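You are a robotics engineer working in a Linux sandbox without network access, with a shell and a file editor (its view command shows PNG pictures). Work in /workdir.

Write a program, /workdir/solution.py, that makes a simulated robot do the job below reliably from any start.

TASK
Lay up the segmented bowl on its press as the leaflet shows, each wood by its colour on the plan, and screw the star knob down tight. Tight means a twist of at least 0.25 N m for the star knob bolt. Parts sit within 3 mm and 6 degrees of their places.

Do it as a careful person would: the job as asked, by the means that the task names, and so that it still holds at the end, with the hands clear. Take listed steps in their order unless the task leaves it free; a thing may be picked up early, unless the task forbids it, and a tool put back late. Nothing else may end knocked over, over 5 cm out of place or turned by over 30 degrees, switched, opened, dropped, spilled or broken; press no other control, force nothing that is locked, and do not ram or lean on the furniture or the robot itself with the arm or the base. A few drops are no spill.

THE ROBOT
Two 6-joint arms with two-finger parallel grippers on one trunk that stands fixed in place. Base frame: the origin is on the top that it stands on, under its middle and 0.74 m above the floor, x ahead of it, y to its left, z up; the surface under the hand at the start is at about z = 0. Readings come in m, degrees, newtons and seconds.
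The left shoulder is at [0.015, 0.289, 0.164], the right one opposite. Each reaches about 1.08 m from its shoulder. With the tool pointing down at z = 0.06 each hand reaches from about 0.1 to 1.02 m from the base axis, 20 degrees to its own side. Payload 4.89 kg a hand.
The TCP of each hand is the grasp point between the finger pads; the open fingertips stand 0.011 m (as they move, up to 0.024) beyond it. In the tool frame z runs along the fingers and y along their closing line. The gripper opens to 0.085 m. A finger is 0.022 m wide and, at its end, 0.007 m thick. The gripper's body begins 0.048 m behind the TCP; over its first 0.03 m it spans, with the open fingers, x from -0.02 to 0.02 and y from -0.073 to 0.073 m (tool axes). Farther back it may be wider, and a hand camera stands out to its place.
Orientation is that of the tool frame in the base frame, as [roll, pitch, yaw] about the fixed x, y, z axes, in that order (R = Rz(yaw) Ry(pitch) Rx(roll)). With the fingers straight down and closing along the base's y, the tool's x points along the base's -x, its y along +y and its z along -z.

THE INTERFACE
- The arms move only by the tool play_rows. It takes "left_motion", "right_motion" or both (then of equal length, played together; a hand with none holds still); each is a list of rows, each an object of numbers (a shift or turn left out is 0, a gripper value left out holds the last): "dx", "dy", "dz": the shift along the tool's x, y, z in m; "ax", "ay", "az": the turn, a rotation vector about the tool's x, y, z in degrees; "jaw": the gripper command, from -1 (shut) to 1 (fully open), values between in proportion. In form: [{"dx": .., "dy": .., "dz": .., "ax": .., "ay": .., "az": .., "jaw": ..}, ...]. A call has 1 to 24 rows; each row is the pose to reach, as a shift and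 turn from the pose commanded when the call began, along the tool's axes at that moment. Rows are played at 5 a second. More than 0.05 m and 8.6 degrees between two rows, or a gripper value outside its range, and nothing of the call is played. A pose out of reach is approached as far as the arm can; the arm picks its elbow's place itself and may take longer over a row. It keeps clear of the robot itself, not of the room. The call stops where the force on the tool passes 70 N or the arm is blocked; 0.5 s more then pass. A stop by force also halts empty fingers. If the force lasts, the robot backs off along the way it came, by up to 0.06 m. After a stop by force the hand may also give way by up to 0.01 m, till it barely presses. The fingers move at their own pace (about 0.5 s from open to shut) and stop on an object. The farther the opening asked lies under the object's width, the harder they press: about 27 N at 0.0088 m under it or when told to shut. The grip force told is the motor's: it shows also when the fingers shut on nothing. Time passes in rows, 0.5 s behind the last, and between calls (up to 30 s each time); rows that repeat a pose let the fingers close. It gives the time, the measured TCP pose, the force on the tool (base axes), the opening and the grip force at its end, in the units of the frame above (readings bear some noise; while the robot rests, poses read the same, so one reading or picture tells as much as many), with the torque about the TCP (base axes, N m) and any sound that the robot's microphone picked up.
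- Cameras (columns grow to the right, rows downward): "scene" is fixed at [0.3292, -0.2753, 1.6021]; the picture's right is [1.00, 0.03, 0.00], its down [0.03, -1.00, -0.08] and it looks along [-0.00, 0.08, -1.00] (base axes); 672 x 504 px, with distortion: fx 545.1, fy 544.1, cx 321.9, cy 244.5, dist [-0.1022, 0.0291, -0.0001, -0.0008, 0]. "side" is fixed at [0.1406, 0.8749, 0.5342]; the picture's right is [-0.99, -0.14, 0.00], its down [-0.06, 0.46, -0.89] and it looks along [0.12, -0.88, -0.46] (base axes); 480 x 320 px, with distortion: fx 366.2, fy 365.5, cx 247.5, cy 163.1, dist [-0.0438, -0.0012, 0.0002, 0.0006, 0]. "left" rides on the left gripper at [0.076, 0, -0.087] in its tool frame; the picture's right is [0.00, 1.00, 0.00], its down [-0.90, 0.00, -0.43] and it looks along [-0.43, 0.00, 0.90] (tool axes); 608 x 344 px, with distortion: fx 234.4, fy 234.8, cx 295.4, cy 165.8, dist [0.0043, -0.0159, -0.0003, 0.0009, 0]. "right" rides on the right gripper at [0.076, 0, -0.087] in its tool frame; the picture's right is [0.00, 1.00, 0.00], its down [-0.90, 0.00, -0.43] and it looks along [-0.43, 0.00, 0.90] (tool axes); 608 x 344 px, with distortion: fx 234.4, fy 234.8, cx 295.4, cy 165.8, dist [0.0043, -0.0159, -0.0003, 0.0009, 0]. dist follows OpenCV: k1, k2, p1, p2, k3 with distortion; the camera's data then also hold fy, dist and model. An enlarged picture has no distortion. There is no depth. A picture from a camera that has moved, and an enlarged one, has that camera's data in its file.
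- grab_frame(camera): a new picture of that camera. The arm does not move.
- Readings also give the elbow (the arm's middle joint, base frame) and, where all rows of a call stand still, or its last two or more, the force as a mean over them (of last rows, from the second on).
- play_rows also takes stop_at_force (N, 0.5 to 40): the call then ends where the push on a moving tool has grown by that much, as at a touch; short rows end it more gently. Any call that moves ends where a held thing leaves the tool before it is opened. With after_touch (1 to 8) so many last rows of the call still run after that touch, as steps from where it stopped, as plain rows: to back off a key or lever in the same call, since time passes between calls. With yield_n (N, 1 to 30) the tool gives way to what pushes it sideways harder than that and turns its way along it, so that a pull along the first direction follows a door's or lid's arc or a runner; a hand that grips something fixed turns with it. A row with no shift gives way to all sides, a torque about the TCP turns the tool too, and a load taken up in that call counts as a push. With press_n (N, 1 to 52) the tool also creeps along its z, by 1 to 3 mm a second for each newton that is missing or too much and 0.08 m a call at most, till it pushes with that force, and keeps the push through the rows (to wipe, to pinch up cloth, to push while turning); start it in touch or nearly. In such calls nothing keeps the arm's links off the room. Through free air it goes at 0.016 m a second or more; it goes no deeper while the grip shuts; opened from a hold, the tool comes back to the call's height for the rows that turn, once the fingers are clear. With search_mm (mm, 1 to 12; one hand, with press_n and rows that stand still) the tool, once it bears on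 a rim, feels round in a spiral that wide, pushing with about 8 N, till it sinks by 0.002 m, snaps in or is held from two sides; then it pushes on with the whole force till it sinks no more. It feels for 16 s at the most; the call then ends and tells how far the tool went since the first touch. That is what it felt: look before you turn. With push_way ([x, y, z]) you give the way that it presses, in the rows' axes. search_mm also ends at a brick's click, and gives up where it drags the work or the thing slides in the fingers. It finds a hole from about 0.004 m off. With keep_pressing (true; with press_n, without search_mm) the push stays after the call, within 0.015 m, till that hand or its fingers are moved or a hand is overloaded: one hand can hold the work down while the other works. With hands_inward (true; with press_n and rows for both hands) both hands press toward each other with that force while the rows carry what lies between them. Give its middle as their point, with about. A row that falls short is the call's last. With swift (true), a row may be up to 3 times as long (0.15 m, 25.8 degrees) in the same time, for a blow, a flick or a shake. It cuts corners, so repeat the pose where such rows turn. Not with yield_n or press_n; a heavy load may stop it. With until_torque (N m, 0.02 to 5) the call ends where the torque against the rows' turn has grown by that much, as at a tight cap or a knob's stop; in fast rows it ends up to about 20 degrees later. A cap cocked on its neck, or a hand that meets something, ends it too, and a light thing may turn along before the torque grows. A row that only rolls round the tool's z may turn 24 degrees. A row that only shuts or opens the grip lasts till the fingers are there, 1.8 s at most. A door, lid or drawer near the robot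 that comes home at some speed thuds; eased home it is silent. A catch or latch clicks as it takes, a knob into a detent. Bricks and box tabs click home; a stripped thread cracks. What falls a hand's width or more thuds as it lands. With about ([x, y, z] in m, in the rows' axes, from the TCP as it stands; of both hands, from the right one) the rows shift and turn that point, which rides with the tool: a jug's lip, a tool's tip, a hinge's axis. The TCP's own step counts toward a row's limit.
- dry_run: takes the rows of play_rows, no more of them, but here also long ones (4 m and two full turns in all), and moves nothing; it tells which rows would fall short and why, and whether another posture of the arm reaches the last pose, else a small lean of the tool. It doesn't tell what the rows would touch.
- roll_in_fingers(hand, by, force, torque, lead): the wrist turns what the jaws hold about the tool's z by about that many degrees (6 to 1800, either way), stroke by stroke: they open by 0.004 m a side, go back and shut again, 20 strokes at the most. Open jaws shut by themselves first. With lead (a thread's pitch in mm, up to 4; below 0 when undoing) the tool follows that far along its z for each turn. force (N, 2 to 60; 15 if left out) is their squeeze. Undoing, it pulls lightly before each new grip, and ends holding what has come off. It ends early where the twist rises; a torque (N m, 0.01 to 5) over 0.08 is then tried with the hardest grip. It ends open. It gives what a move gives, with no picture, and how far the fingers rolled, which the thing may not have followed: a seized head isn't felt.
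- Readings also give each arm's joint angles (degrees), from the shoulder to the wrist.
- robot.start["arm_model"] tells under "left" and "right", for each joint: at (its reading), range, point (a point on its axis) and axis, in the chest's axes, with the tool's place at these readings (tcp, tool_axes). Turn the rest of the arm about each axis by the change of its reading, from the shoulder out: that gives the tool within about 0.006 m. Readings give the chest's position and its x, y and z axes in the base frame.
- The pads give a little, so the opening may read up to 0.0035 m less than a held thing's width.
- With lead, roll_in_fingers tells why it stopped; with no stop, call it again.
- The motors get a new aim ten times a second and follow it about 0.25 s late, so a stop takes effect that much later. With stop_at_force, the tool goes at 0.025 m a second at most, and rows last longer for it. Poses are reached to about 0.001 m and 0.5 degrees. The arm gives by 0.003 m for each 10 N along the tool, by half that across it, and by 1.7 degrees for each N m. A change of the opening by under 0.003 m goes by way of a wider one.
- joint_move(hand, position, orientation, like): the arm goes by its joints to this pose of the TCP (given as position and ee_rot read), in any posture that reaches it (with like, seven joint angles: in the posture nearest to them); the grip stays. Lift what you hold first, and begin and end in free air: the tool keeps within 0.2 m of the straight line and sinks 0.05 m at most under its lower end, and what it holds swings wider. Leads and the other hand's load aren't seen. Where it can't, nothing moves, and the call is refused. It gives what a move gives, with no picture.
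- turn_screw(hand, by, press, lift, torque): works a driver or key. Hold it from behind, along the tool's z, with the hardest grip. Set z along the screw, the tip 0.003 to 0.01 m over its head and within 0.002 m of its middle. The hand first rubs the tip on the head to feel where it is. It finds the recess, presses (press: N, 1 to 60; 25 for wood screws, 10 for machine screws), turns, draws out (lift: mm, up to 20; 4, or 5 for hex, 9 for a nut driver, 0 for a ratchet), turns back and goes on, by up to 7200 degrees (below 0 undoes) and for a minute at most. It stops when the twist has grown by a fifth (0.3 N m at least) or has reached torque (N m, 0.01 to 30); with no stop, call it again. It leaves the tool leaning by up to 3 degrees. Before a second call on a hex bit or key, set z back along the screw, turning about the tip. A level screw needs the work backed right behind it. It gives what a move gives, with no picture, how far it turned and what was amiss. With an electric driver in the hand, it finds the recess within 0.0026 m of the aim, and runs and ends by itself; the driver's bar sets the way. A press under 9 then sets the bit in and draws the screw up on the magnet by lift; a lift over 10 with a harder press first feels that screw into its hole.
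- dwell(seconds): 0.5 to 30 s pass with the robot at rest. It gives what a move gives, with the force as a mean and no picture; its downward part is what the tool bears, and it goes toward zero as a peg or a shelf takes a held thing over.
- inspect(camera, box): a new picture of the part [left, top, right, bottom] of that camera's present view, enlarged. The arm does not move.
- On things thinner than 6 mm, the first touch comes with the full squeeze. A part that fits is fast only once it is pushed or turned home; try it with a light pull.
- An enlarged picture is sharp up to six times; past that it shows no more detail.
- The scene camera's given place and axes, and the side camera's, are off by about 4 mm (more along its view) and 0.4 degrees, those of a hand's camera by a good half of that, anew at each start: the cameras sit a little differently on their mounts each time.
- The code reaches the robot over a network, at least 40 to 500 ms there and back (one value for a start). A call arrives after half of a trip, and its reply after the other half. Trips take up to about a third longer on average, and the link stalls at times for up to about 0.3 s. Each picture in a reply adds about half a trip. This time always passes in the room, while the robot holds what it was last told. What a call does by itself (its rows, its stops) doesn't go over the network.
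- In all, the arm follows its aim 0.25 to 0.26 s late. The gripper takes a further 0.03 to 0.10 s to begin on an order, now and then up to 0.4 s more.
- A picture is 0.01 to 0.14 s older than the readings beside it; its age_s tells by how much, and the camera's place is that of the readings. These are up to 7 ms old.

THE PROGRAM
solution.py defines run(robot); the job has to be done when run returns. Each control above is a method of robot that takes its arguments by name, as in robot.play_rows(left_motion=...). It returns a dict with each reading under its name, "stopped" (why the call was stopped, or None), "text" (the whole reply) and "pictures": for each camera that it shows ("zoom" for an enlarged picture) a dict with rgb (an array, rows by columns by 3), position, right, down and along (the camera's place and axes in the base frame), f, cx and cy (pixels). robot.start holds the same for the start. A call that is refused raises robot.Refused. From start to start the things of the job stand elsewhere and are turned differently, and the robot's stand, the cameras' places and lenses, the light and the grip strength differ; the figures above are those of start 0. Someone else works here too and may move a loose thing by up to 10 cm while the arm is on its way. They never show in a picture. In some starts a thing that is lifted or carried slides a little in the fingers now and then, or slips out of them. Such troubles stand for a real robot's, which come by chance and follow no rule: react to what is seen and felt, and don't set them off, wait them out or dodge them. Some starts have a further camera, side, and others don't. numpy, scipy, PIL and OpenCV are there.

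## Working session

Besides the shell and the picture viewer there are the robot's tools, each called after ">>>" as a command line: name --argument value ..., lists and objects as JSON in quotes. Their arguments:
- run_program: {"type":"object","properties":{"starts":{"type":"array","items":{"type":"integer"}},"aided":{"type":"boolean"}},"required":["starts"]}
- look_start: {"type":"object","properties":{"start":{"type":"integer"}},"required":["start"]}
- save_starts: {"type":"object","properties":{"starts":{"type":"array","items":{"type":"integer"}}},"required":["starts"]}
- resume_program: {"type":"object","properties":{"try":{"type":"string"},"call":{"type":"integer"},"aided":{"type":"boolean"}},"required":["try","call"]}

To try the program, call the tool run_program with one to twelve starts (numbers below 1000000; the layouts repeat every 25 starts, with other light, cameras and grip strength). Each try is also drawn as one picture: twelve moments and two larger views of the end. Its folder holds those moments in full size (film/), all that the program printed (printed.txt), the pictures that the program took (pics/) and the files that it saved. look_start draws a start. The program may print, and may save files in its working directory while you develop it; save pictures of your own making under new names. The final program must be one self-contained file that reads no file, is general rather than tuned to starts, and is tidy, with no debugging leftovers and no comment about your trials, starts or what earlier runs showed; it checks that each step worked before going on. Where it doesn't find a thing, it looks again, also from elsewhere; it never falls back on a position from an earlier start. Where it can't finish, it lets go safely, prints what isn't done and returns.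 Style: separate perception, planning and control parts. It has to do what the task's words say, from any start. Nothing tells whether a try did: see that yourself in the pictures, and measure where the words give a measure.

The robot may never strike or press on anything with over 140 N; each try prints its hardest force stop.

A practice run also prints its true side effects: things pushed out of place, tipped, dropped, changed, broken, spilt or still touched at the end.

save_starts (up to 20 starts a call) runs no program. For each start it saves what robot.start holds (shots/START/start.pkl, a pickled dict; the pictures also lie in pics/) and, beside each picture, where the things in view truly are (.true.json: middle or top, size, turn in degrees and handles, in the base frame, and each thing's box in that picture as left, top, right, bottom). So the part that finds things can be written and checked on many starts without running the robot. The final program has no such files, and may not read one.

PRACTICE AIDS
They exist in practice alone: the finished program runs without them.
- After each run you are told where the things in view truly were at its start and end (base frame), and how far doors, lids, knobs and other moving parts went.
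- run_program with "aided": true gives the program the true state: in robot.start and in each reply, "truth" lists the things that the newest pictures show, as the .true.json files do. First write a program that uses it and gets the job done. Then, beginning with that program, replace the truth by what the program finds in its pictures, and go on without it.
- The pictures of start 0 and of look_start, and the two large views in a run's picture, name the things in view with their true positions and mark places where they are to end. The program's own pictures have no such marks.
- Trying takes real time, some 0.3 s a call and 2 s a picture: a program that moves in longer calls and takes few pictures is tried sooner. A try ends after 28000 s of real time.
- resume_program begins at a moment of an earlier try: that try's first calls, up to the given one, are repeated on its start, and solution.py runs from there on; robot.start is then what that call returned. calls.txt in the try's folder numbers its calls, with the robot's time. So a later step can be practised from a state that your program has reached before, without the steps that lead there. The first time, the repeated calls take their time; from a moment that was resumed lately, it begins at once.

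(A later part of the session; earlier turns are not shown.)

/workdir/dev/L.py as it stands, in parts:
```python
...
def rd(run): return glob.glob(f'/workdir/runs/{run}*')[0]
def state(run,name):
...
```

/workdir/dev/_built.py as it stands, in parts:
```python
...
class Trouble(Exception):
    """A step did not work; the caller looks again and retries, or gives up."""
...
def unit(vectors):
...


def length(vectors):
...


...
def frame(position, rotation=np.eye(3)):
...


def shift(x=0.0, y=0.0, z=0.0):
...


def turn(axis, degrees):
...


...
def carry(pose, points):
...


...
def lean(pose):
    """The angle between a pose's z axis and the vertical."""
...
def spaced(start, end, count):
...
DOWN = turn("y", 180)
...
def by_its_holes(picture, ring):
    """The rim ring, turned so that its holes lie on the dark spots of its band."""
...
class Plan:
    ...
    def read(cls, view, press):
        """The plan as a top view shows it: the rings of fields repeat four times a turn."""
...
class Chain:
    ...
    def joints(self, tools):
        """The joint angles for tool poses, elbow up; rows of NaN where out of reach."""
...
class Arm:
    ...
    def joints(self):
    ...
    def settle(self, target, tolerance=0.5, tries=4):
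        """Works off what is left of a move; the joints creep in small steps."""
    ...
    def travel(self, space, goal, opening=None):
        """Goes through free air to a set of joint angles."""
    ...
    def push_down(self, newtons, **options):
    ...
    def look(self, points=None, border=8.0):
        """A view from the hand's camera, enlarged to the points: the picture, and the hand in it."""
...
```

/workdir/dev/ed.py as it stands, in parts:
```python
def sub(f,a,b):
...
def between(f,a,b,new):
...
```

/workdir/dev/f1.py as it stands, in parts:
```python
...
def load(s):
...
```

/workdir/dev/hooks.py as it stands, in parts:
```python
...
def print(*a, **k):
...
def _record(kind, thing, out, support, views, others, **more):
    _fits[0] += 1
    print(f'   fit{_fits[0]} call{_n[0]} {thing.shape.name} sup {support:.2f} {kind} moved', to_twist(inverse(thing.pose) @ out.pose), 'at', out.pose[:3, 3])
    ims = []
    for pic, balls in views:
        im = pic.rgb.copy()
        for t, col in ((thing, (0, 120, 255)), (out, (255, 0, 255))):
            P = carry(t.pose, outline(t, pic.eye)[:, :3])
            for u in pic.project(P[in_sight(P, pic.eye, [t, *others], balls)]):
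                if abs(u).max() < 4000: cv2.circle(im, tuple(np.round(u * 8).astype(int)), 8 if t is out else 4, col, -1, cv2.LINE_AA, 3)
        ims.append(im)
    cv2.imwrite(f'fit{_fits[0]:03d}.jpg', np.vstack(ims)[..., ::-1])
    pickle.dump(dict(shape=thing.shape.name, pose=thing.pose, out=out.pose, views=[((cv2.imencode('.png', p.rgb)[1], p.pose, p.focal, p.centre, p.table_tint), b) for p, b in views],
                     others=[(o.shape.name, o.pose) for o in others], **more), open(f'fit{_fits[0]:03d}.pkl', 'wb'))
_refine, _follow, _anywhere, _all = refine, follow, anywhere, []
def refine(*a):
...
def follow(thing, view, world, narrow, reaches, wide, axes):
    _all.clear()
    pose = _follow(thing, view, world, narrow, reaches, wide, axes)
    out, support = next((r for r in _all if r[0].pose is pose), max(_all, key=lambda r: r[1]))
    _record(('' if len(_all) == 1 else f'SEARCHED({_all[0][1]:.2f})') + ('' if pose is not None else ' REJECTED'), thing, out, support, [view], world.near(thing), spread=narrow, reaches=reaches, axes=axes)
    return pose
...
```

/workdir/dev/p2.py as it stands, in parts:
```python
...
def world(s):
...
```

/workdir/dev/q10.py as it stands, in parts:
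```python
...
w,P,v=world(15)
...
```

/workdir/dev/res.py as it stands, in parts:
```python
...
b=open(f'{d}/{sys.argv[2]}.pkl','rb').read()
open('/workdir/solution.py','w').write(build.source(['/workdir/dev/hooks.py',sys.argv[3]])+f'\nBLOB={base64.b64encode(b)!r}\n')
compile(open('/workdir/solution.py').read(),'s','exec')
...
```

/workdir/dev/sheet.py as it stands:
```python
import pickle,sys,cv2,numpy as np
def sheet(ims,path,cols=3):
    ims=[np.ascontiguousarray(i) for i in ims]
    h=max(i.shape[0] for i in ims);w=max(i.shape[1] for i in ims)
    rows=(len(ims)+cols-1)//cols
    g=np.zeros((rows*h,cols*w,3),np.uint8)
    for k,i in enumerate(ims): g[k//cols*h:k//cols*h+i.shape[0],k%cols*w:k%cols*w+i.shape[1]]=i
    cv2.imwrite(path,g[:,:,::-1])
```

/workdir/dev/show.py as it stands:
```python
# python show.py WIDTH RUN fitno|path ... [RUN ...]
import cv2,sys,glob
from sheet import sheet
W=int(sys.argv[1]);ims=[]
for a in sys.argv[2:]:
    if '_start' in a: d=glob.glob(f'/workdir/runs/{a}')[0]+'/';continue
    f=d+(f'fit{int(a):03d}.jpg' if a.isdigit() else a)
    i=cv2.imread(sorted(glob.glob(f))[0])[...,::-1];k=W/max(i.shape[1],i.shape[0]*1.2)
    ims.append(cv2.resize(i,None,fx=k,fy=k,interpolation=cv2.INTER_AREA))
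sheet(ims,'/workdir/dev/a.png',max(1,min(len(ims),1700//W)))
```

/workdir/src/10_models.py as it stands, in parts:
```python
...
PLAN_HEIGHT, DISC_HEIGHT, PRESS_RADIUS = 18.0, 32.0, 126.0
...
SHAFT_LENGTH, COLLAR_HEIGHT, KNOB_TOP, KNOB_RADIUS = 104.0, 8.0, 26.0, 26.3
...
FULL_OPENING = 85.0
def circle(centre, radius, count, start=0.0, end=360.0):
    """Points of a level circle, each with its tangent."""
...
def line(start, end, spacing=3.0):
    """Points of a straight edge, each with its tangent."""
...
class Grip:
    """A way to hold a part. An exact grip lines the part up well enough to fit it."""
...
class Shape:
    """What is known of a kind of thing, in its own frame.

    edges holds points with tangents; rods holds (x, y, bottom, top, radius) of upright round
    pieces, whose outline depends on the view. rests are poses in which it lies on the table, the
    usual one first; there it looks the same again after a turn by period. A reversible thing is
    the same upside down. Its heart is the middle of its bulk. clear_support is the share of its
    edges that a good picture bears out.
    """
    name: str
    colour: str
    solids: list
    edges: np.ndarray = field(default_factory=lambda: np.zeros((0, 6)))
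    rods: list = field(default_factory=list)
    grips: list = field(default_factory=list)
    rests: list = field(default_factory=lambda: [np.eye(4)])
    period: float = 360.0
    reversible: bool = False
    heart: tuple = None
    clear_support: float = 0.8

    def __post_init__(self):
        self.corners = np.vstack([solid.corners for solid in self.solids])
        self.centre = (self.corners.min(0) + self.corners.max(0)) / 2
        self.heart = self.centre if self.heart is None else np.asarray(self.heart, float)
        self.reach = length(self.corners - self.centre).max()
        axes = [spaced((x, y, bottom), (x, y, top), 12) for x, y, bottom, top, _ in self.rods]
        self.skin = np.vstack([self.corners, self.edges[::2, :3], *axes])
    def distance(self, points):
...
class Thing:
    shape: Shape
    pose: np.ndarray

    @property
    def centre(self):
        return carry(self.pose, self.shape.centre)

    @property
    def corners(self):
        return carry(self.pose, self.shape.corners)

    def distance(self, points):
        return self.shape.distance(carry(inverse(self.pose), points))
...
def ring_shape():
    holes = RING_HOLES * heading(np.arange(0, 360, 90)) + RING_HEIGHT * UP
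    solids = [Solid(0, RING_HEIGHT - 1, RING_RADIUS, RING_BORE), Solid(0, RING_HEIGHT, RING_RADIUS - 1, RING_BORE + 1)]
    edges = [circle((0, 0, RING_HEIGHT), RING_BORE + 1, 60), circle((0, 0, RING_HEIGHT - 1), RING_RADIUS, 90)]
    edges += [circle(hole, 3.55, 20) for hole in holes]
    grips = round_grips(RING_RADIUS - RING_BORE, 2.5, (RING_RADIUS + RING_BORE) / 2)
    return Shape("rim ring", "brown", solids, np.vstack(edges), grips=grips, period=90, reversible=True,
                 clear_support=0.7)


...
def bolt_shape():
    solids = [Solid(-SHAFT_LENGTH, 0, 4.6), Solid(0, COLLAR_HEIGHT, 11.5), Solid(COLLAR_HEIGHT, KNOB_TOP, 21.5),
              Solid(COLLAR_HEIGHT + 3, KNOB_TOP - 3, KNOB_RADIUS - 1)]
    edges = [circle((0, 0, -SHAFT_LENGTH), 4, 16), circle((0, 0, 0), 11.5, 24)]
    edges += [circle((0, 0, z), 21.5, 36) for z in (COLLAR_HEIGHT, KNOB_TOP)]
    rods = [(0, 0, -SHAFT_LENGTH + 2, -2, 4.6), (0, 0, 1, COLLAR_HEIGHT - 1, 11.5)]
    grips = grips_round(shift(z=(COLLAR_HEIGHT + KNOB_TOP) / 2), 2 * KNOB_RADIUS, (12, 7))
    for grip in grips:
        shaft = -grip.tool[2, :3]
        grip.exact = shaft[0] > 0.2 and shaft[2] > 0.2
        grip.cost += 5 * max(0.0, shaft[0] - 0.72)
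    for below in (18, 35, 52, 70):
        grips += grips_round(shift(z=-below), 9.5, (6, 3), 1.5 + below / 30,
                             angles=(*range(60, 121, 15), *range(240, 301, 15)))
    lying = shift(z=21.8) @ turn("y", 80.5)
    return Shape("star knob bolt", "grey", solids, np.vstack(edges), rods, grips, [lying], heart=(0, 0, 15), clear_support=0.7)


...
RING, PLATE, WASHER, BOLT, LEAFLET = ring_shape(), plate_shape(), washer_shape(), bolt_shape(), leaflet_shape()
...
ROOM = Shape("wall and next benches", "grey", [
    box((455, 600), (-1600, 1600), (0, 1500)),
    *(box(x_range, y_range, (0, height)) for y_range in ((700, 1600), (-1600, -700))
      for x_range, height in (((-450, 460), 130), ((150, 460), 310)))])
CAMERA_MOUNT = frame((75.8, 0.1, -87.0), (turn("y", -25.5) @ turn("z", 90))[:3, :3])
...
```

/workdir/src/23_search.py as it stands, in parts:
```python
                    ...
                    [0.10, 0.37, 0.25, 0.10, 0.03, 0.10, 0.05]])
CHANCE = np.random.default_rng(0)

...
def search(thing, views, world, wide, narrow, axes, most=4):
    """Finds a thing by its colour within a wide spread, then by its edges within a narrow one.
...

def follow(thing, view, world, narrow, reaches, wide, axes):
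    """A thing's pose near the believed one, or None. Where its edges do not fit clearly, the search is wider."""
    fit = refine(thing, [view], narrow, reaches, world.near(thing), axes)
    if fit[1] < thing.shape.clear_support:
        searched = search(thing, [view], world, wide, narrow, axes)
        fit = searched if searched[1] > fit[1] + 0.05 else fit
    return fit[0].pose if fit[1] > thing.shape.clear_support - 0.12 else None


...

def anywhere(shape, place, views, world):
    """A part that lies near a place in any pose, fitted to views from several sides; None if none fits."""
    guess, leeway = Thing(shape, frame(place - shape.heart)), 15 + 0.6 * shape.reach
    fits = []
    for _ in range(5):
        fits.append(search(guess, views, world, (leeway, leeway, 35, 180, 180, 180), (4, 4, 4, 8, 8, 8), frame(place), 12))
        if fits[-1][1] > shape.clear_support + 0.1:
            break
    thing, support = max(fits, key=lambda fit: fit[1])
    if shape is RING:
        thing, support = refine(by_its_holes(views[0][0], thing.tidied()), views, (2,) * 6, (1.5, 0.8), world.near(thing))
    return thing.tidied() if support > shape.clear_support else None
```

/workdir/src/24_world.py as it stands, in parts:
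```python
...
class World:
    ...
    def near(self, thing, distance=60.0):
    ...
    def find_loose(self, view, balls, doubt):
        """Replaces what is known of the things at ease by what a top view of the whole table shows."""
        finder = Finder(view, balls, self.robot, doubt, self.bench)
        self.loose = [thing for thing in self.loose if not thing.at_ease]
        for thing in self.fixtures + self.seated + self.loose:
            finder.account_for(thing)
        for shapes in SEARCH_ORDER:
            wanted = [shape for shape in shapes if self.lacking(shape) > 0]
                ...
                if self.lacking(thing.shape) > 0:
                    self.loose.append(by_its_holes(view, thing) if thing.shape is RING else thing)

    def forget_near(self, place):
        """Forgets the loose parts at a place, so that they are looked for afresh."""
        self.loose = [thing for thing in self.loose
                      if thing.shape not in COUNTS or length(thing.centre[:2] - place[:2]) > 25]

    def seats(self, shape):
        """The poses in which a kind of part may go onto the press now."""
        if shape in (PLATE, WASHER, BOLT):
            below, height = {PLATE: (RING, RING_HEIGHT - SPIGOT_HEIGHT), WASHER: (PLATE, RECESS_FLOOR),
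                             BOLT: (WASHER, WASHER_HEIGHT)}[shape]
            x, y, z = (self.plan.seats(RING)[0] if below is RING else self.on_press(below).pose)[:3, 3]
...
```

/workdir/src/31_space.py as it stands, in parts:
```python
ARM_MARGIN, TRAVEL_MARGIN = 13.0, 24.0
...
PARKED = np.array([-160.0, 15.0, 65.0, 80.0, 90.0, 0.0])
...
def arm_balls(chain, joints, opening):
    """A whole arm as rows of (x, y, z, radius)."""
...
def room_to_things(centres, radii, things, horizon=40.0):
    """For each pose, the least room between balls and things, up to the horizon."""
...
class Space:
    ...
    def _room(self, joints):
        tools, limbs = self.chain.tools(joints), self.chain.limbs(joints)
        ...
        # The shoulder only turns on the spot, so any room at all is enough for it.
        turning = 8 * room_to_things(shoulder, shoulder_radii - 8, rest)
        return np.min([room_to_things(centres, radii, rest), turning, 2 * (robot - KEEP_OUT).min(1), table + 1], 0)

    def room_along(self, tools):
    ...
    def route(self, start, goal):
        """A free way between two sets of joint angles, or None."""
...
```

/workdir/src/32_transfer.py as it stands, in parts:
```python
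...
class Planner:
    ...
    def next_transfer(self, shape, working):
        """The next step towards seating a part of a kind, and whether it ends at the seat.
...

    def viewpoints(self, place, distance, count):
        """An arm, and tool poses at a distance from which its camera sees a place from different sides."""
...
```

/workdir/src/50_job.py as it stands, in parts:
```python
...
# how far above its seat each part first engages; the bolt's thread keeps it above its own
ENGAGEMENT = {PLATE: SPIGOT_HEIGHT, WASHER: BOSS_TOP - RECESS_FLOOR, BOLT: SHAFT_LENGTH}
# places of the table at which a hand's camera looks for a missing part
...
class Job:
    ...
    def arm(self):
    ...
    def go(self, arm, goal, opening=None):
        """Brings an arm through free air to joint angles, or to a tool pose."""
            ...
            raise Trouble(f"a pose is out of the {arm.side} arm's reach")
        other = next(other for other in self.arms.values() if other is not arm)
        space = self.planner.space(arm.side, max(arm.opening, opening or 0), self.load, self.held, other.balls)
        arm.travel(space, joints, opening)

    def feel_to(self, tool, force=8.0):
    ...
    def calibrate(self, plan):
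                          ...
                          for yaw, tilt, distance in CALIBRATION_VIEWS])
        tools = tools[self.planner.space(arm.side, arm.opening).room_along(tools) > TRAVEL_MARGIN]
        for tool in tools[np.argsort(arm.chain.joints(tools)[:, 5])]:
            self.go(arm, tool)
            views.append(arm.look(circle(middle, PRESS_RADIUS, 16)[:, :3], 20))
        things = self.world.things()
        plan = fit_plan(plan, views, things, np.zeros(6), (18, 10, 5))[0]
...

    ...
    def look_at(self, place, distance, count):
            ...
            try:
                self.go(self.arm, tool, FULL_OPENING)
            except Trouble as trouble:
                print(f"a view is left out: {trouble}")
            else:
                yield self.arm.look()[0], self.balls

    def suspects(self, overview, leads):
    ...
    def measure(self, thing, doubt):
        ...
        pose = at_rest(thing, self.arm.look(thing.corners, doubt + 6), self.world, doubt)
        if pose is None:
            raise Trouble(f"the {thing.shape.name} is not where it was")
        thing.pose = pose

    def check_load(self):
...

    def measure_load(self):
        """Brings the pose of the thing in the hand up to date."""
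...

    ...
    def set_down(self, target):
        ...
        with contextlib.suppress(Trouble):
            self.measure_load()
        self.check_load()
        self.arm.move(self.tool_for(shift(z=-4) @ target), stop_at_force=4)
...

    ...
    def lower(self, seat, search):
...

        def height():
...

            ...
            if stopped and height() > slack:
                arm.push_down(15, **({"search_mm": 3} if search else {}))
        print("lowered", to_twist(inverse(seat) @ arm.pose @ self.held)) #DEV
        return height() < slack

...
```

```bash
cd /workdir/dev; sed -n '/== star knob bolt/,$p' ../runs/019_start2/log.txt | cut -c1-420 | head -50
```

```text
== star knob bolt right True [576.92   2.    21.8 ] 6.0 7.6 5 52.6
   fit108 call585 star knob bolt sup 0.86  moved [ 4.48 -1.45 -1.55 -2.46  8.93  0.12] at [576.18   0.51  17.13]
   fit109 call588 star knob bolt sup 0.84  moved [-2.03  0.23 -0.94 -0.13  1.05 -0.01] at [575.21   0.67  19.15]
   fit110 call594 star knob bolt sup 0.78  moved [-3.5   0.09  0.02  0.2  -0.01  0.01] at [377.63 -47.43 251.11]
   fit111 call596 star knob bolt sup 0.82  moved [-0.76  0.   -0.28  0.06 -0.6  -0.01] at [380.26 -48.37 233.89]
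   [603 t=1027.1] play_rows [3] {'stop_at_force': 10} -> stopped in row 3 (right hand): FORCE
   [604 t=1028.8] play_rows [5] {'press_n': 15, 'push_way': [0.9654726308792253, 0.008182644359740532, 0.2603759653931783]} -> 
lowered [ 1.13 -0.07 13.02 -0.24 -0.41 -0.05]
   fit112 call606 star knob bolt sup 0.71  moved [1.38 0.09 2.09 0.13 1.65 0.01] at [379.97 -51.36 232.75]
   [610 t=1038.1] play_rows [3] {'stop_at_force': 10} -> stopped in row 2 (right hand): FORCE
   [611 t=1043.3] play_rows [5] {'press_n': 15, 'push_way': [0.9711342799096361, 0.012483876598310684, 0.23820655576509797], 'search_mm': 3} -> the right tool went since the first touch: [0.0, 0.0, 0.0] | stopped in row 5 (right hand): it sank and bears again, or is held from two sides; the commanded pose is now the measured one
lowered [ 2.07  0.14 17.15 -0.3  -0.07  0.18]
   fit113 call613 star knob bolt sup 0.72  moved [ 1.71 -0.12  0.22  0.32  0.38 -0.13] at [382.2  -53.31 235.89]
   [620 t=1055.2] play_rows [3] {'stop_at_force': 10} -> stopped in row 2 (right hand): FORCE
   [621 t=1065.8] play_rows [5] {'press_n': 15, 'push_way': [0.9723699203976766, 0.01343805521858743, 0.2330582686320275], 'search_mm': 3} -> the right tool went since the first touch: [0.0002, -0.0022, -0.0001] | stopped in row 5 (right hand): it sank and bears again, or is held from two sides; the commanded pose is now the measured one
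lowered [ 2.31 -0.01 20.05 -0.07 -0.5   1.86]
trouble: the star knob bolt does not go onto its seat
-- free_hand after call 622 t=1068.1 real=1141 cpu=134
   fit114 call626 star knob bolt sup 0.87 SEARCHED(0.66) moved [  0.01  -0.16 -15.06  -0.68  -9.76   0.75] at [ 526.9  -260.56   62.  ]
   [627 t=1081.7] play_rows [2] {'stop_at_force': 4} -> stopped in row 2 (right hand): FORCE
   survey 642 missing [] low []
   fit115 call653 star knob bolt sup 0.81 ANYWHERE moved [ -2.94   8.29   8.26  81.39  47.07 -96.79] at [ 521.22 -270.64   22.26]
   hunt star knob bolt [ 524.16 -278.93   14.  ] 3 (array([ 540.38, -237.34,   15.57]), 80.12018159682341)
-- transfer_next after call 653 t=1135.2 real=1200 cpu=153
== star knob bolt right True [ 521.22 -270.64   22.26] 6.0 5.2 50 52.6
   fit116 call655 star knob bolt sup 0.77 SEARCHED(0.49) moved [-2.7  -0.21  0.99 -0.05 -1.38 -0.04] at [ 520.78 -270.98   25.09]
   fit117 call659 star knob bolt sup 0.80  moved [ 0.    0.44  0.61 -0.3   0.61 -0.27] at [ 520.86 -271.72   25.21]
   fit118 call667 star knob bolt sup 0.73  moved [ 1.41  0.07 -1.24  0.57 -0.75 -0.04] at [379.11 -50.34 250.54]
   fit119 call669 star knob bolt sup 0.76  moved [-0.4  -0.03 -0.02 -0.03  0.36 -0.01] at [379.23 -48.17 233.36]
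   [674 t=1176.6] play_rows [5] {'stop_at_force': 10} -> stopped in row 2 (right hand): FORCE
   [675 t=1178.3] play_rows [5] {'press_n': 15, 'push_way': [0.49242356010346705, 0.013670953090278548, 0.8702483223176187]} -> 
   [676 t=1179.5] play_rows [7] {'stop_at_force': 10} -> stopped in row 2 (right hand): FORCE
   [677 t=1181.1] play_rows [5] {'press_n': 15, 'push_way': [0.4969739610275554, 0.015144595384428028, 0.8676332884872638]} -> 
   [678 t=1182.3] play_rows [9] {'stop_at_force': 10} -> stopped in row 1 (right hand): FORCE
   [679 t=1183.9] play_rows [5] {'press_n': 15, 'push_way': [0.49697396102755537, 0.00908705249121547, 0.8677178732385334]} -> 
lowered [ -0.34   0.91 101.51  -0.16  -0.4   -0.36]
   fit120 call681 star knob bolt sup 0.76  moved [-1.46 -0.1   1.65 -0.77  1.42  0.06] at [377.81 -48.76 230.73]
   [683 t=1187.2] play_rows [5] {'stop_at_force': 10} -> stopped in row 2 (right hand): FORCE
   [684 t=1204.2] play_rows [5] {'press_n': 15, 'push_way': [0.5165333288666418, -0.002988929910669541, 0.856261867928226], 'search_mm': 3} -> the right tool went since the first touch: [-0.001, 0.0023, -0.0004]
   [685 t=1205.3] play_rows [7] {'stop_at_force': 10} -> stopped in row 1 (right hand): FORCE
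   [686 t=1215.8] play_rows [5] {'press_n': 15, 'push_way': [0.5180270093731303, 0.0014928915064337245, 0.8553629573665678], 'search_mm': 3} -> the right tool went since the first touch: [0.001, 0.0006, -0.0798]
   [687 t=1217.6] play_rows [3] {'stop_at_force': 10} -> stopped in row 3 (right hand): FORCE
lowered [-1.08  2.47  6.52 -0.49  0.02 -0.15]
-- tighten after call 689 t=1220.1 real=1547 cpu=156
   [693 t=1228.6] play_rows [1] {'stop_at_force': 4} -> stopped in row 1 (right hand): FORCE
knob gap 6.082708823211419
   [760 t=1365.1] play_rows [15] {'until_torque': 0.2} -> stopped in row 13 (right hand): the torque grew by the amount asked; the commanded pose is now the measured one
twists [0.52 0.45 0.41 0.37 0.53 0.58 0.63]
   [771 t=1378.8] play_rows [1] {'stop_at_force': 4} -> stopped in row 1 (right hand): FORCE
turned 1899.1000000000001 knob gap -1.8172911767885864
```

```bash
cd /workdir/dev; python show.py 420 019_start2 108 109 110 111 112 113 114 116 117 118 119 120
```

```text
(no output)
```

View /workdir/dev/a.png

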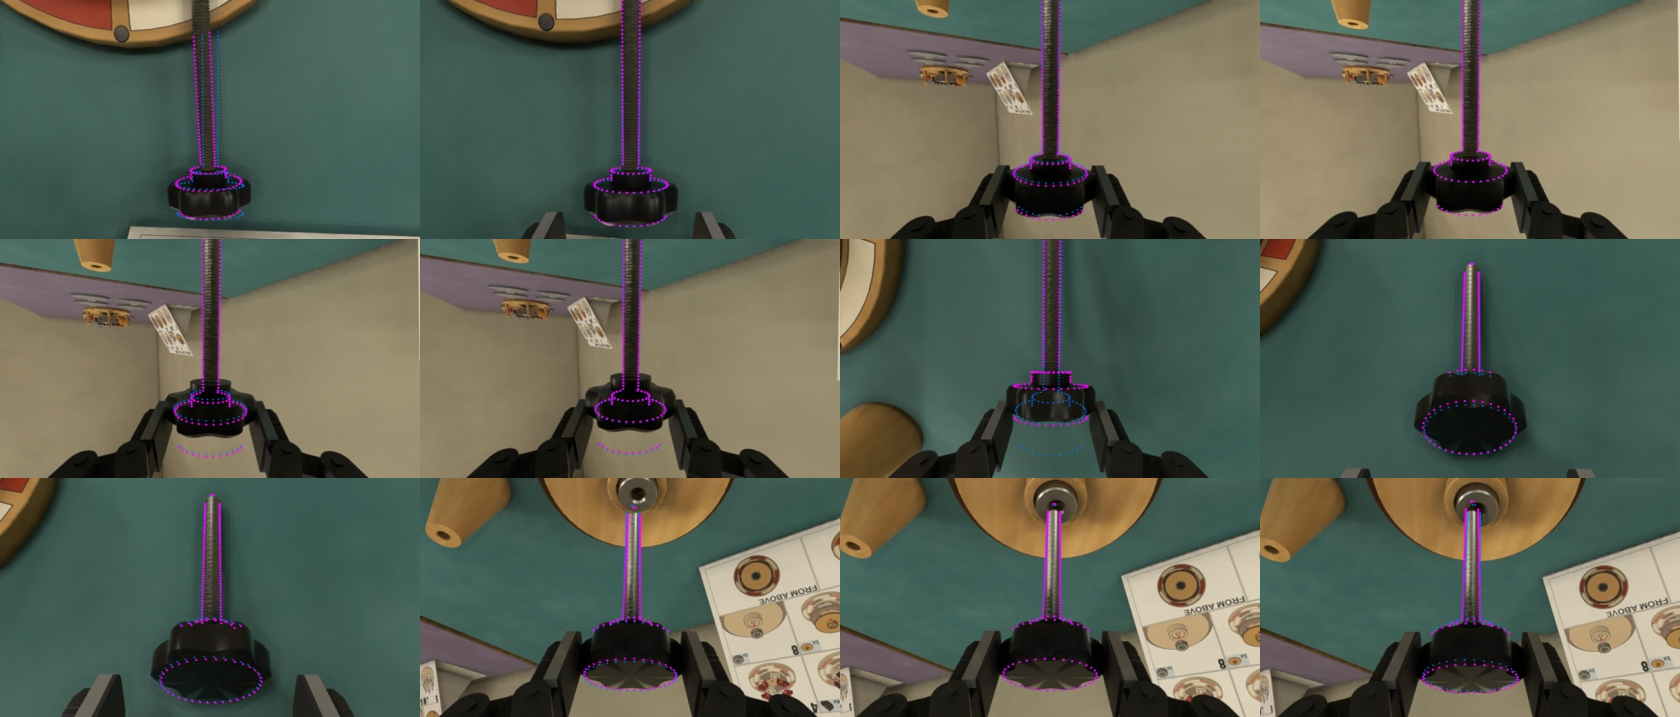

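```bash
cd /workdir/dev; for r in 019_start4 019_start9 016_start0 016_start7; do echo $r; sed -n '/== star knob bolt .* True/,/-- tighten/p' ../runs/$r/log.txt | cut -c1-200; done
```

```text
019_start4
== star knob bolt left True [ 218.73 -137.28   21.8 ] 6.0 6.0 20 52.6
   fit109 call631 star knob bolt sup 0.71  moved [-6.22  0.28  2.89  1.23 -5.9  -0.14] at [ 216.89 -137.36   28.41]
   fit110 call633 star knob bolt sup 0.73  moved [ 1.54  0.05 -0.28 -0.07  2.59 -0.12] at [ 216.75 -137.4    26.84]
   fit111 call641 star knob bolt sup 0.78  moved [-1.   -0.11 -0.77 -0.29  4.91  0.01] at [376.09 -48.81 251.7 ]
   fit112 call643 star knob bolt sup 0.80  moved [1.04 0.01 0.3  0.03 1.79 0.01] at [383.26 -51.61 235.72]
   [648 t=1128.0] play_rows [5] {'stop_at_force': 10} -> stopped in row 2 (left hand): FORCE
   [649 t=1129.7] play_rows [5] {'press_n': 15, 'push_way': [0.917754625683981, -0.00762422375461938, 0.39707470109262216]} -> 
   [650 t=1130.9] play_rows [7] {'stop_at_force': 10} -> stopped in row 1 (left hand): FORCE
   [651 t=1132.7] play_rows [5] {'press_n': 15, 'push_way': [0.9205048534524405, -0.0027277957144999365, 0.39072160664729233]} -> 
   [652 t=1133.9] play_rows [9] {'stop_at_force': 10} -> stopped in row 1 (left hand): FORCE
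   [653 t=1135.6] play_rows [5] {'press_n': 15, 'push_way': [0.9225380894562463, -0.0026941105320222314, 0.3858966380662832]} -> 
lowered [ -1.09  -0.36 100.74  -0.1   -0.5    0.11]
   fit113 call655 star knob bolt sup 0.81  moved [0.31 0.08 0.53 0.1  2.22 0.03] at [378.97 -50.01 229.42]
   [660 t=1142.1] play_rows [5] {'stop_at_force': 10} -> stopped in row 2 (left hand): FORCE
   [661 t=1156.4] play_rows [5] {'press_n': 15, 'push_way': [0.9342044743210295, 0.002490480831424391, 0.3567293058662232], 'search_mm': 3} -> the left tool went since the first touch: [0.0028, -0.000
   [663 t=1159.2] play_rows [3] {'stop_at_force': 10} -> stopped in row 3 (left hand): FORCE
lowered [-1.98 -0.03  5.71 -0.02 -0.08 -0.36]
-- tighten after call 665 t=1162.0 real=1266 cpu=134
019_start9
== star knob bolt left True [ 441.53 -299.17   21.06] 6.0 6.0 20 52.6
   fit108 call617 star knob bolt sup 0.97  moved [ 0.9   0.07 -0.6  -0.08 -0.44  0.02] at [ 441.97 -299.24   20.07]
   fit109 call621 star knob bolt sup 0.90  moved [0.68 0.01 0.09 0.04 1.64 0.04] at [ 441.76 -299.25   19.41]
   fit110 call629 star knob bolt sup 0.89  moved [ 0.28 -0.41  0.22  0.12  0.02 -0.19] at [379.52 -51.79 253.02]
   fit111 call631 star knob bolt sup 0.84  moved [-0.53  0.05 -0.03 -0.01 -0.2   0.03] at [380.25 -50.21 233.87]
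   [636 t=1260.0] play_rows [3] {'stop_at_force': 10} -> stopped in row 3 (left hand): FORCE
lowered [-0.61 -0.23  7.04 -0.05  0.12  0.02]
-- tighten after call 638 t=1262.7 real=1166 cpu=203
016_start0
== star knob bolt right True [ 106.99 -211.86   21.8 ] 6.0 5.1 35 52.6
   fit109 call617 star knob bolt sup 0.36 moved [ 2.25  2.23 -1.18 -3.07  0.29  0.28] at [ 104.8  -212.73   19.39]
trouble: the star knob bolt is not where it was
-- recover after call 617 t=990.6 real=1165 cpu=111
   survey 630 missing [] low []
-- transfer_next after call 630 t=1006.1 real=1187 cpu=115
== star knob bolt left True [ 106.99 -211.85   21.8 ] 6.0 5.9 20 52.6
   fit110 call635 star knob bolt sup 0.91 moved [ 0.16  1.56  0.11 -0.13 -0.39  0.01] at [ 105.43 -211.77   21.66]
   fit111 call638 star knob bolt sup 0.87 moved [ 1.   -0.05 -0.28 -0.03  1.9  -0.03] at [ 105.48 -211.88   20.63]
   fit112 call645 star knob bolt sup 0.86 moved [-0.72  0.09  0.33 -0.12 -0.65  0.04] at [ 378.63 -148.81  251.53]
   fit113 call647 star knob bolt sup 0.86 moved [-0.68  0.05 -0.   -0.03 -0.05  0.02] at [ 379.19 -149.69  236.31]
   [654 t=1055.1] play_rows [3] {'stop_at_force': 10} -> stopped in row 3 (left hand): FORCE
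lowered [ 0.68  0.1   6.56 -0.15 -0.1  -0.05] [ 0.4  0.1 -0.3]
-- tighten after call 656 t=1057.8 real=1242 cpu=116
016_start7
== star knob bolt left True [ 187.78 -227.31   21.8 ] 6.0 6.1 20 52.6
   fit144 call726 star knob bolt sup 0.92 moved [ 4.49 -1.02  1.68 -0.07  1.3   0.01] at [ 185.65 -225.81   17.65]
   fit145 call729 star knob bolt sup 0.80 moved [-0.93  0.09  0.51  0.05 -0.01  0.03] at [ 185.27 -225.83   18.65]
   fit146 call735 star knob bolt sup 0.83 moved [-0.71 -0.11 -1.2   0.13 -0.24 -0.07] at [329.01 -99.56 250.08]
   fit147 call737 star knob bolt sup 0.83 moved [-0.13 -0.03 -0.03  0.04 -0.36 -0.02] at [ 329.94 -101.15  234.42]
   [740 t=1234.5] play_rows [3] {'stop_at_force': 10} -> stops so far: 2, the hardest at 70 N | stopped in row 3 (left hand): FORCE
lowered [ 1.76  0.06  7.1  -0.14  0.4  -0.2 ] [-3.4 -3.3  1.6]
-- tighten after call 742 t=1237.3 real=1483 cpu=158
```

```bash
cd /workdir/dev; sed -n '/== star knob bolt/,/== star knob bolt .* True/p' ../runs/019_start9/log.txt | cut -c1-200; python show.py 420 019_start9 98 99 101 103 105 106 107 108 019_start4 109 110 111 112
```

```text
== star knob bolt right False [ 269.52 -147.67   21.8 ] 3.0 9.0 5 9.5
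   fit98 call513 star knob bolt sup 0.89  moved [ 0.19  0.28  2.05 -0.31  0.41  0.03] at [ 267.63 -146.81   21.95]
   fit99 call517 star knob bolt sup 0.92  moved [ 0.38  0.06  0.22 -0.04  0.49 -0.03] at [ 267.36 -146.72   21.61]
   [518 t=882.9] play_rows [1] {'stop_at_force': 8.0} -> stopped in row 1 (right hand): FORCE
trouble: the right hand did not get to its place: stopped in row 1 (right hand): the force on the tool changed by as much as was asked; the commanded pose now lies on the row's line, as far along as t
-- free_hand after call 518 t=882.9 real=735 cpu=80
   survey 531 missing [] low []
   fit100 call542 star knob bolt sup 0.74 ANYWHERE moved [  2.66  -5.     7.93 -98.53  27.83 117.63] at [ 268.29 -146.89   21.93]
   hunt star knob bolt [ 265.62 -141.88   14.  ] 3 (array([ 301.01, -166.97,   15.09]), 79.89962574852255)
-- transfer_next after call 542 t=942.8 real=826 cpu=113
== star knob bolt right False [ 268.29 -146.89   21.93] 3.0 9.0 5 9.5
   fit101 call550 star knob bolt sup 0.66 SEARCHED(0.56) REJECTED moved [ 5.41 -0.88 -4.66  0.14 -4.33  0.22] at [ 271.85 -148.04   15.79]
trouble: the star knob bolt is not where it was
-- free_hand after call 550 t=1005.2 real=875 cpu=118
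   survey 563 missing [] low []
   fit102 call574 star knob bolt sup 0.77 ANYWHERE moved [  2.52  -5.33   8.17 -98.54  27.76 117.71] at [ 268.14 -147.21   22.17]
   hunt star knob bolt [ 265.62 -141.88   14.  ] 3 (array([ 300.89, -167.25,   15.31]), 79.86710725308366)
-- transfer_next after call 574 t=1065.7 real=963 cpu=155
== star knob bolt left False [ 268.14 -147.21   22.17] 3.0 8.6 5 9.5
   fit103 call576 star knob bolt sup 0.58 SEARCHED(0.57) REJECTED moved [ 1.6  -2.08 -2.08  0.97  0.   -0.09] at [ 270.73 -146.36   20.23]
trouble: the star knob bolt is not where it was
-- free_hand after call 576 t=1100.8 real=988 cpu=159
   survey 590 missing [] low []
   fit104 call601 star knob bolt sup 0.75 ANYWHERE moved [  2.46  -5.13   7.91 -98.47  27.77 117.73] at [ 268.08 -147.01   21.91]
   hunt star knob bolt [ 265.62 -141.88   14.  ] 3 (array([ 300.81, -167.07,   15.02]), 79.81774784547885)
-- transfer_next after call 601 t=1166.1 real=1080 cpu=198
== star knob bolt left False [ 268.08 -147.01   21.91] 3.0 9.0 5 9.5
   fit105 call605 star knob bolt sup 0.89  moved [ 0.04  0.11  0.47  0.18  0.96 -0.02] at [ 267.62 -146.86   21.95]
   fit106 call607 star knob bolt sup 0.90  moved [ 0.15 -0.11  0.18  0.01  0.42  0.  ] at [ 267.5  -146.66   21.83]
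   fit107 call612 star knob bolt sup 0.91  moved [-0.52 -0.    0.57 -0.05 -1.54 -0.01] at [ 441.4  -301.12   68.85]
   [613 t=1225.1] play_rows [2] {'stop_at_force': 4} -> stopped in row 2 (left hand): FORCE
-- transfer_next after call 615 t=1227.8 real=1117 cpu=202
== star knob bolt left True [ 441.53 -299.17   21.06] 6.0 6.0 20 52.6
```

View /workdir/dev/a.png

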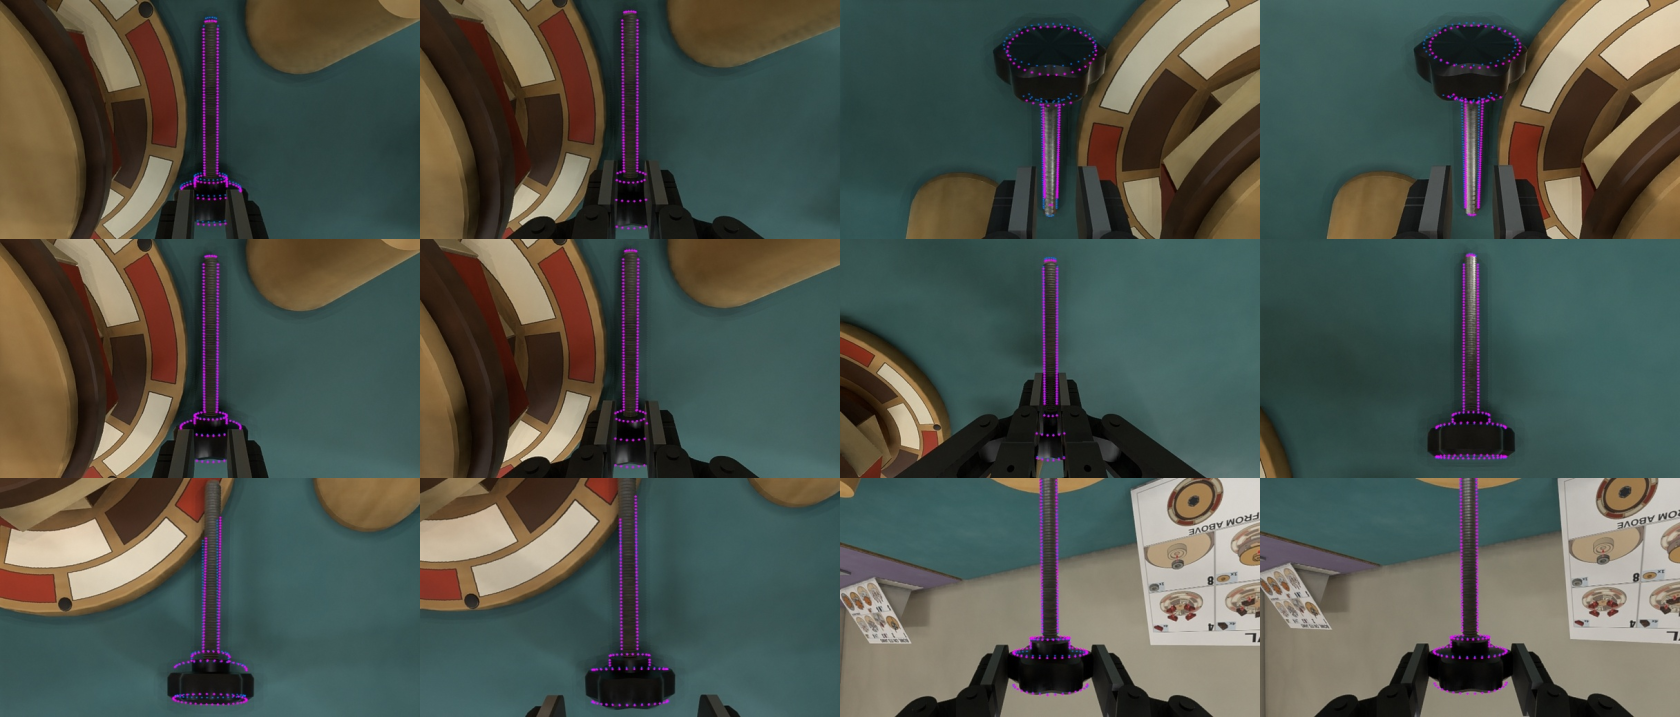

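```bash
cd /workdir/dev; cat > e.py <<'E'
from ed import *
# shoulder
sub('31_space.py','''        turning = 8 * room_to_things(shoulder, shoulder_radii - 8, rest)
''','''        turning = 8 * room_to_things(shoulder, shoulder_radii - 8, [thing for thing in rest if thing.shape is not ROOM])
''')
# supports
f='10_models.py'
sub(f,'''Its heart is the middle of its bulk. clear_support is the share of its
    edges that a good picture bears out.''','''Its heart is the middle of its bulk. least_support is the share of its
    edges that a picture has to bear out.''')
sub(f,'clear_support: float = 0.8','least_support: float = 0.68')
sub(f,'''reversible=True,
                 clear_support=0.7)''','''reversible=True,
                 least_support=0.58)''')
sub(f,'clear_support=0.7','least_support=0.54')
sub(f,'''    lying = shift(z=21.8)''','''    grips = [Grip(turn("z", roll) @ grip.tool, grip.width, grip.cost + 0.02 * abs(roll), grip.exact)
             for grip in grips for roll in (0, -20, 20, -35, 35)]
    lying = shift(z=21.8)''')
f='23_search.py'
between(f,'def follow','def anywhere','''def follow(thing, views, world, narrow, reaches, wide, axes):
    """A thing's pose near the believed one, or None. Where its edges do not fit clearly, the search is wider."""
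    fit = refine(thing, views, narrow, reaches, world.near(thing), axes)
    if fit[1] < CLEAR_SUPPORT:
        searched = search(thing, views, world, wide, narrow, axes)
        fit = searched if searched[1] > fit[1] + 0.05 else fit
    return fit[0].pose if fit[1] > thing.shape.least_support else None


def at_rest(thing, view, world, doubt):
    """The pose of a thing that rests within doubt mm of where it is believed to be."""
    narrow = np.array([doubt, doubt, 1.5, 0.7, 0.7, doubt * bool(thing.shape.period)])
    reaches = [reach for reach in (6.0, 3.0) if reach <= doubt] + [1.5, 0.8, 0.5]
    return follow(thing, [view], world, narrow, reaches, narrow * (1.5, 1.5, 0.5, 0.5, 0.5, 1.5), frame(thing.centre))


def in_hand(thing, views, world, tool):
    """The pose of a thing that the pads hold: it may have slid between them, or turned about their line."""
    return follow(thing, views, world, (3.0, 0.8, 3.0, 1.5, 5.0, 1.5), (4.0, 2.0, 1.0, 0.6), (14, 1, 14, 4, 30, 2), tool)


''')
sub(f,'shape.clear_support + 0.1:','shape.least_support + 0.22:')
sub(f,'support > shape.clear_support else','support > shape.least_support + 0.12 else')
sub(f,'CHANCE = ','CLEAR_SUPPORT = 0.85\nCHANCE = ')
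f='24_world.py'
sub(f,'''                    self.loose.append(by_its_holes(view, thing) if thing.shape is RING else thing)
''','''                    self.loose.append(by_its_holes(view, thing) if thing.shape is RING else
                                      self.propped(thing) if thing.shape is BOLT else thing)

    def propped(self, bolt):
        """A lying bolt, with its tip raised onto what is under it."""
        underside = spaced((4.6, 0, -SHAFT_LENGTH), (4.6, 0, -30), 30)
        for angle in np.arange(0, 15, 0.5):
            pose = bolt.pose @ shift(21, 0, 11) @ turn("y", angle) @ shift(-21, 0, -11)
            if self.fixtures[0].distance(carry(pose, underside)).min() > -0.5:
                return Thing(BOLT, pose)
        return bolt
''')
f='32_transfer.py'
between(f,'    def viewpoints',None,'''    def round_about(self, side, place, distance, tilts, other_arm=None):
        """Free tool poses at a distance from a place, from which an arm's camera sees it."""
        tools = np.array([frame(place) @ turn("z", yaw) @ turn("y", tilt) @ DOWN @ shift(z=-distance)
                          for tilt in tilts for yaw in range(0, 360, 15)])
        return tools[self.space(side, FULL_OPENING, other_arm=other_arm).room_along(tools) > TRAVEL_MARGIN]

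    def viewpoints(self, place, distance, count):
        """An arm, and tool poses from which its camera sees a place from different sides."""
        free = {side: self.round_about(side, place, distance, (0, -15, 15)) for side in self.chains}
        side = max(free, key=lambda name: len(free[name]))
        eyes, chosen = (free[side] @ CAMERA_MOUNT)[:, :3, 3], []
        while len(chosen) < min(count, len(eyes)):
            chosen.append(np.argmax(length(eyes[:, None] - eyes[chosen]).min(1, initial=1e3)))
        return side, free[side][chosen]

    def crosswise(self, side, place, way, other_arm):
        """Tool poses from which an arm's camera sees a place as nearly as it can along a line; best first."""
        tools = np.vstack([self.round_about(side, place, distance, (-15, -30, -45), other_arm) for distance in (140, 190)])
        rays = (tools @ CAMERA_MOUNT)[:, :3, 3] - place
        return tools[np.argsort(-np.abs(rays @ way) / length(rays) ** 1.5)]
''')
f='50_job.py'
sub(f,'BOLT: SHAFT_LENGTH}','BOLT: SHAFT_LENGTH + 4}')
sub(f,'''    @property
    def balls(self):''','''    def other(self, arm):
        return next(other for other in self.arms.values() if other is not arm)

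    @property
    def balls(self):''')
sub(f,'''        other = next(other for other in self.arms.values() if other is not arm)
        space = self.planner.space(arm.side, max(arm.opening, opening or 0), self.load, self.held, other.balls)
        arm.travel(space, joints, opening)
''','''        load, held = (self.load, self.held) if arm.side == self.working else (None, None)
        space = self.planner.space(arm.side, max(arm.opening, opening or 0), load, held, self.other(arm).balls)
        arm.travel(space, joints, opening)

    def reaches(self, arm, tool):
        """Tries to bring an empty, open hand to a pose to look from; returns whether it got there."""
        try:
            self.go(arm, tool, FULL_OPENING)
        except Trouble as trouble:
            print(f"a view is left out: {trouble}")
            return False
        return True
''')
sub(f,'''            self.go(arm, tool)
            views.append(arm.look(circle(middle, PRESS_RADIUS, 16)[:, :3], 20))
''','''            if self.reaches(arm, tool):
                views.append(arm.look(circle(middle, PRESS_RADIUS, 16)[:, :3], 20))
''')
sub(f,'self.planner.space(arm.side, arm.opening).room_along','self.planner.space(arm.side, FULL_OPENING).room_along')
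sub(f,'''            try:
                self.go(self.arm, tool, FULL_OPENING)
            except Trouble as trouble:
                print(f"a view is left out: {trouble}")
            else:
''','''            if self.reaches(self.arm, tool):
''')
between(f,'    def measure_load','        if pose is None:\n            raise Trouble(f"the {thing.shape.name} is not seen','''    def side_views(self):
        """The load as the idle hand sees it along the line of the pads: one view, or none."""
        helper, views = self.other(self.arm), []
        for tool in self.planner.crosswise(helper.side, self.load.centre, self.arm.pose[:3, 1], self.arm.balls)[:9:2]:
            if self.reaches(helper, tool):
                views.append((helper.look(self.load.corners, 20)[0], self.balls))
                break
        self.go(helper, PARKED)
        return views

    def measure_load(self, from_two_sides=False):
        """Brings the pose of the thing in the hand up to date."""
        self.check_load()
        views = self.side_views() if from_two_sides else []
        thing, tool = self.load, self.arm.pose
        pose = in_hand(thing, [*views, self.arm.look(thing.corners, 14)], self.world, tool)
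''')
sub(f,'''            self.measure_load()
            self.arm.settle(''','''            self.measure_load(from_two_sides=shape is BOLT)
            self.arm.settle(''')
sub(f,'''                arm.push_down(15, **({"search_mm": 3} if search else {}))
''','''                caught_at = height()
                arm.push_down(15, **({"search_mm": 3} if search else {}))
                if height() > caught_at - 2:
                    break
''')
E
python e.py; python - <<'E'
s=open('hooks.py').read()
s=s.replace("def follow(thing, view, world","def follow(thing, views, world").replace("_follow(thing, view, world","_follow(thing, views, world").replace("support, [view], world.near(thing)","support, views, world.near(thing)")
s=s.replace("np.vstack(ims)","np.vstack([cv2.resize(i, (608, i.shape[0] * 608 // i.shape[1])) for i in ims])")
s=s.replace("    cv2.imwrite(f'fit","    cv2.imwrite(f'fit")
open('hooks.py','w').write(s)
E
cat > q11.py <<'E'
from L import *
import re
for run in ('019_start2','019_start4','019_start9','016_start0','016_start7'):
    L=open(rd(run)+'/log.txt').read().split('\n');i=next(i for i,l in enumerate(L) if l.startswith('== star knob'))
    n=int(re.search(r'call (\d+)',L[i-1])[1]);w,P,d=state(run,f'state{n:04d}')
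    b=[t for t in w.loose if t.shape is BOLT][0];b.pose=w.propped(b).pose;t0=time.time()
    tr,final=P.next_transfer(BOLT,'right');tool=tr.target@tr.grip.tool
    print(run,n,b.pose[:3,3],round(lean(b.pose),1),tr.side,final,round(tr.cost,1),tr.grip.width,(b.pose@tr.grip.tool)[2,:3],tool[2,:3],round(time.time()-t0,1))
    if final:
        b.pose=shift(z=111)@tr.target;tool=b.pose@tr.grip.tool;ch=P.chains[tr.side];balls=arm_balls(ch,ch.joints(tool)[0],50)
        h='left' if tr.side=='right' else 'right'
        T=P.crosswise(h,b.centre,tool[:3,1],balls);rays=(T@CAMERA_MOUNT)[:,:3,3]-b.centre
        sp=P.space(h,85,other_arm=balls)
        print('   ',len(T),np.abs(unit(rays)@tool[:3,1])[:9:2],length(rays)[:9:2],[sp.route(PARKED,P.chains[h].joints(t)[0]) is not None for t in T[:3:2]])
E
python q11.py; python q10.py | grep -v "^ *\[\[\?.* .* .* .* .* .* .*\]$" | head -20
```

```text
019_start2 583 [580.05   2.1   23.81] 89.5 right True 8.9 52.6 [ 0.25  0.   -0.97] [-0.97  0.   -0.26] 0.5
    17 [0.89 0.84 0.75 0.65 0.44] [239.32 287.18 287.18 239.32 287.18] [True, True]
019_start4 629 [ 215.61 -136.95   23.81] 89.5 right True 5.5 52.6 [ 0.7   0.   -0.71] [-0.71  0.   -0.71] 1.0
    47 [0.86 0.77 0.84 0.75 0.65] [239.32 239.32 287.18 287.18 239.32] [True, True]
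019_start9 505 [ 269.52 -147.67   21.8 ] 80.5 right True 6.5 52.6 [ 0.54 -0.34 -0.77] [-0.71  0.   -0.71] 0.6
    51 [0.88 0.87 0.82 0.69 0.71] [239.32 287.18 287.18 239.32 287.18] [True, True]
016_start0 615 [ 106.99 -211.86   21.8 ] 80.5 right True 5.1 52.6 [ 0.58  0.   -0.81] [-0.71  0.   -0.71] 1.1
    27 [0.86 0.77 0.84 0.75 0.65] [239.32 239.32 287.18 287.18 239.32] [False, False]
016_start7 724 [ 187.78 -227.31   21.8 ] 80.5 right True 6.6 52.6 [ 0.54  0.34 -0.77] [-0.71  0.   -0.71] 0.8
    63 [0.89 0.84 0.87 0.82 0.79] [239.32 239.32 287.18 287.18 287.18] [True, True]
right [40. 40. 40. 40. 40. 40.] [40.]
[  21.92   -4.46  128.19  123.74   90.   -158.08] 4 0.2
[ 35.41   8.38 116.55 113.02 106.19 -52.89] 2 0.1
[ 12.43 -16.51 148.34 148.88  79.39 -30.98] 2 0.0
[ 21.92  -6.25 126.33 120.08  90.    21.92] 2 0.0
[ 34.39   2.04 111.7  105.13 102.33 125.32] 2 0.0
[ 17.7  -25.59 145.33 139.32  85.82 168.42] 2 0.0
[-160.   15.   65.   80.   90.    0.] 2 0.1
left [40. 40. 40. 40. 40. 40.] [14.31]
[  49.17   25.95   90.75  116.7    90.   -130.83] None 5.9
[ 61.07  26.99  86.41 113.01 110.   -88.86] 2 0.0
[ 41.91  13.06 104.22 127.43  78.89 -47.1 ] 2 0.0
[ 49.17  24.8   89.27 114.06  90.    49.17] 2 0.0
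[ 59.25  32.43  83.99 111.3  109.36 105.12] 2 0.0
[ 41.09  18.59 111.16 143.21  75.06 132.86] 2 0.0
[-160.   15.   65.   80.   90.    0.] None 6.6
```

```bash
cd /workdir/dev; ls ../shots | head -30; ls ../shots/15/pics; python - <<'E'
import cv2,glob
from sheet import sheet
ims=[cv2.imread(f)[...,::-1] for s in (15,0,12) for f in sorted(glob.glob(f'/workdir/shots/{s}/pics/*scene.png'))]
ims+=[cv2.resize(cv2.imread(f)[...,::-1],(672,504)) for f in sorted(glob.glob('/workdir/runs/019_start15/film/*'))[1:4]]
sheet(ims,'a.png',3)
E
```

```text
0
1
10
11
12
13
14
15
16
17
18
19
2
3
4
5
6
7
8
9
000_left.json
000_left.png
000_left.true.json
000_right.json
000_right.png
000_right.true.json
000_scene.json
000_scene.png
000_scene.true.json
000_side.json
000_side.png
000_side.true.json
```

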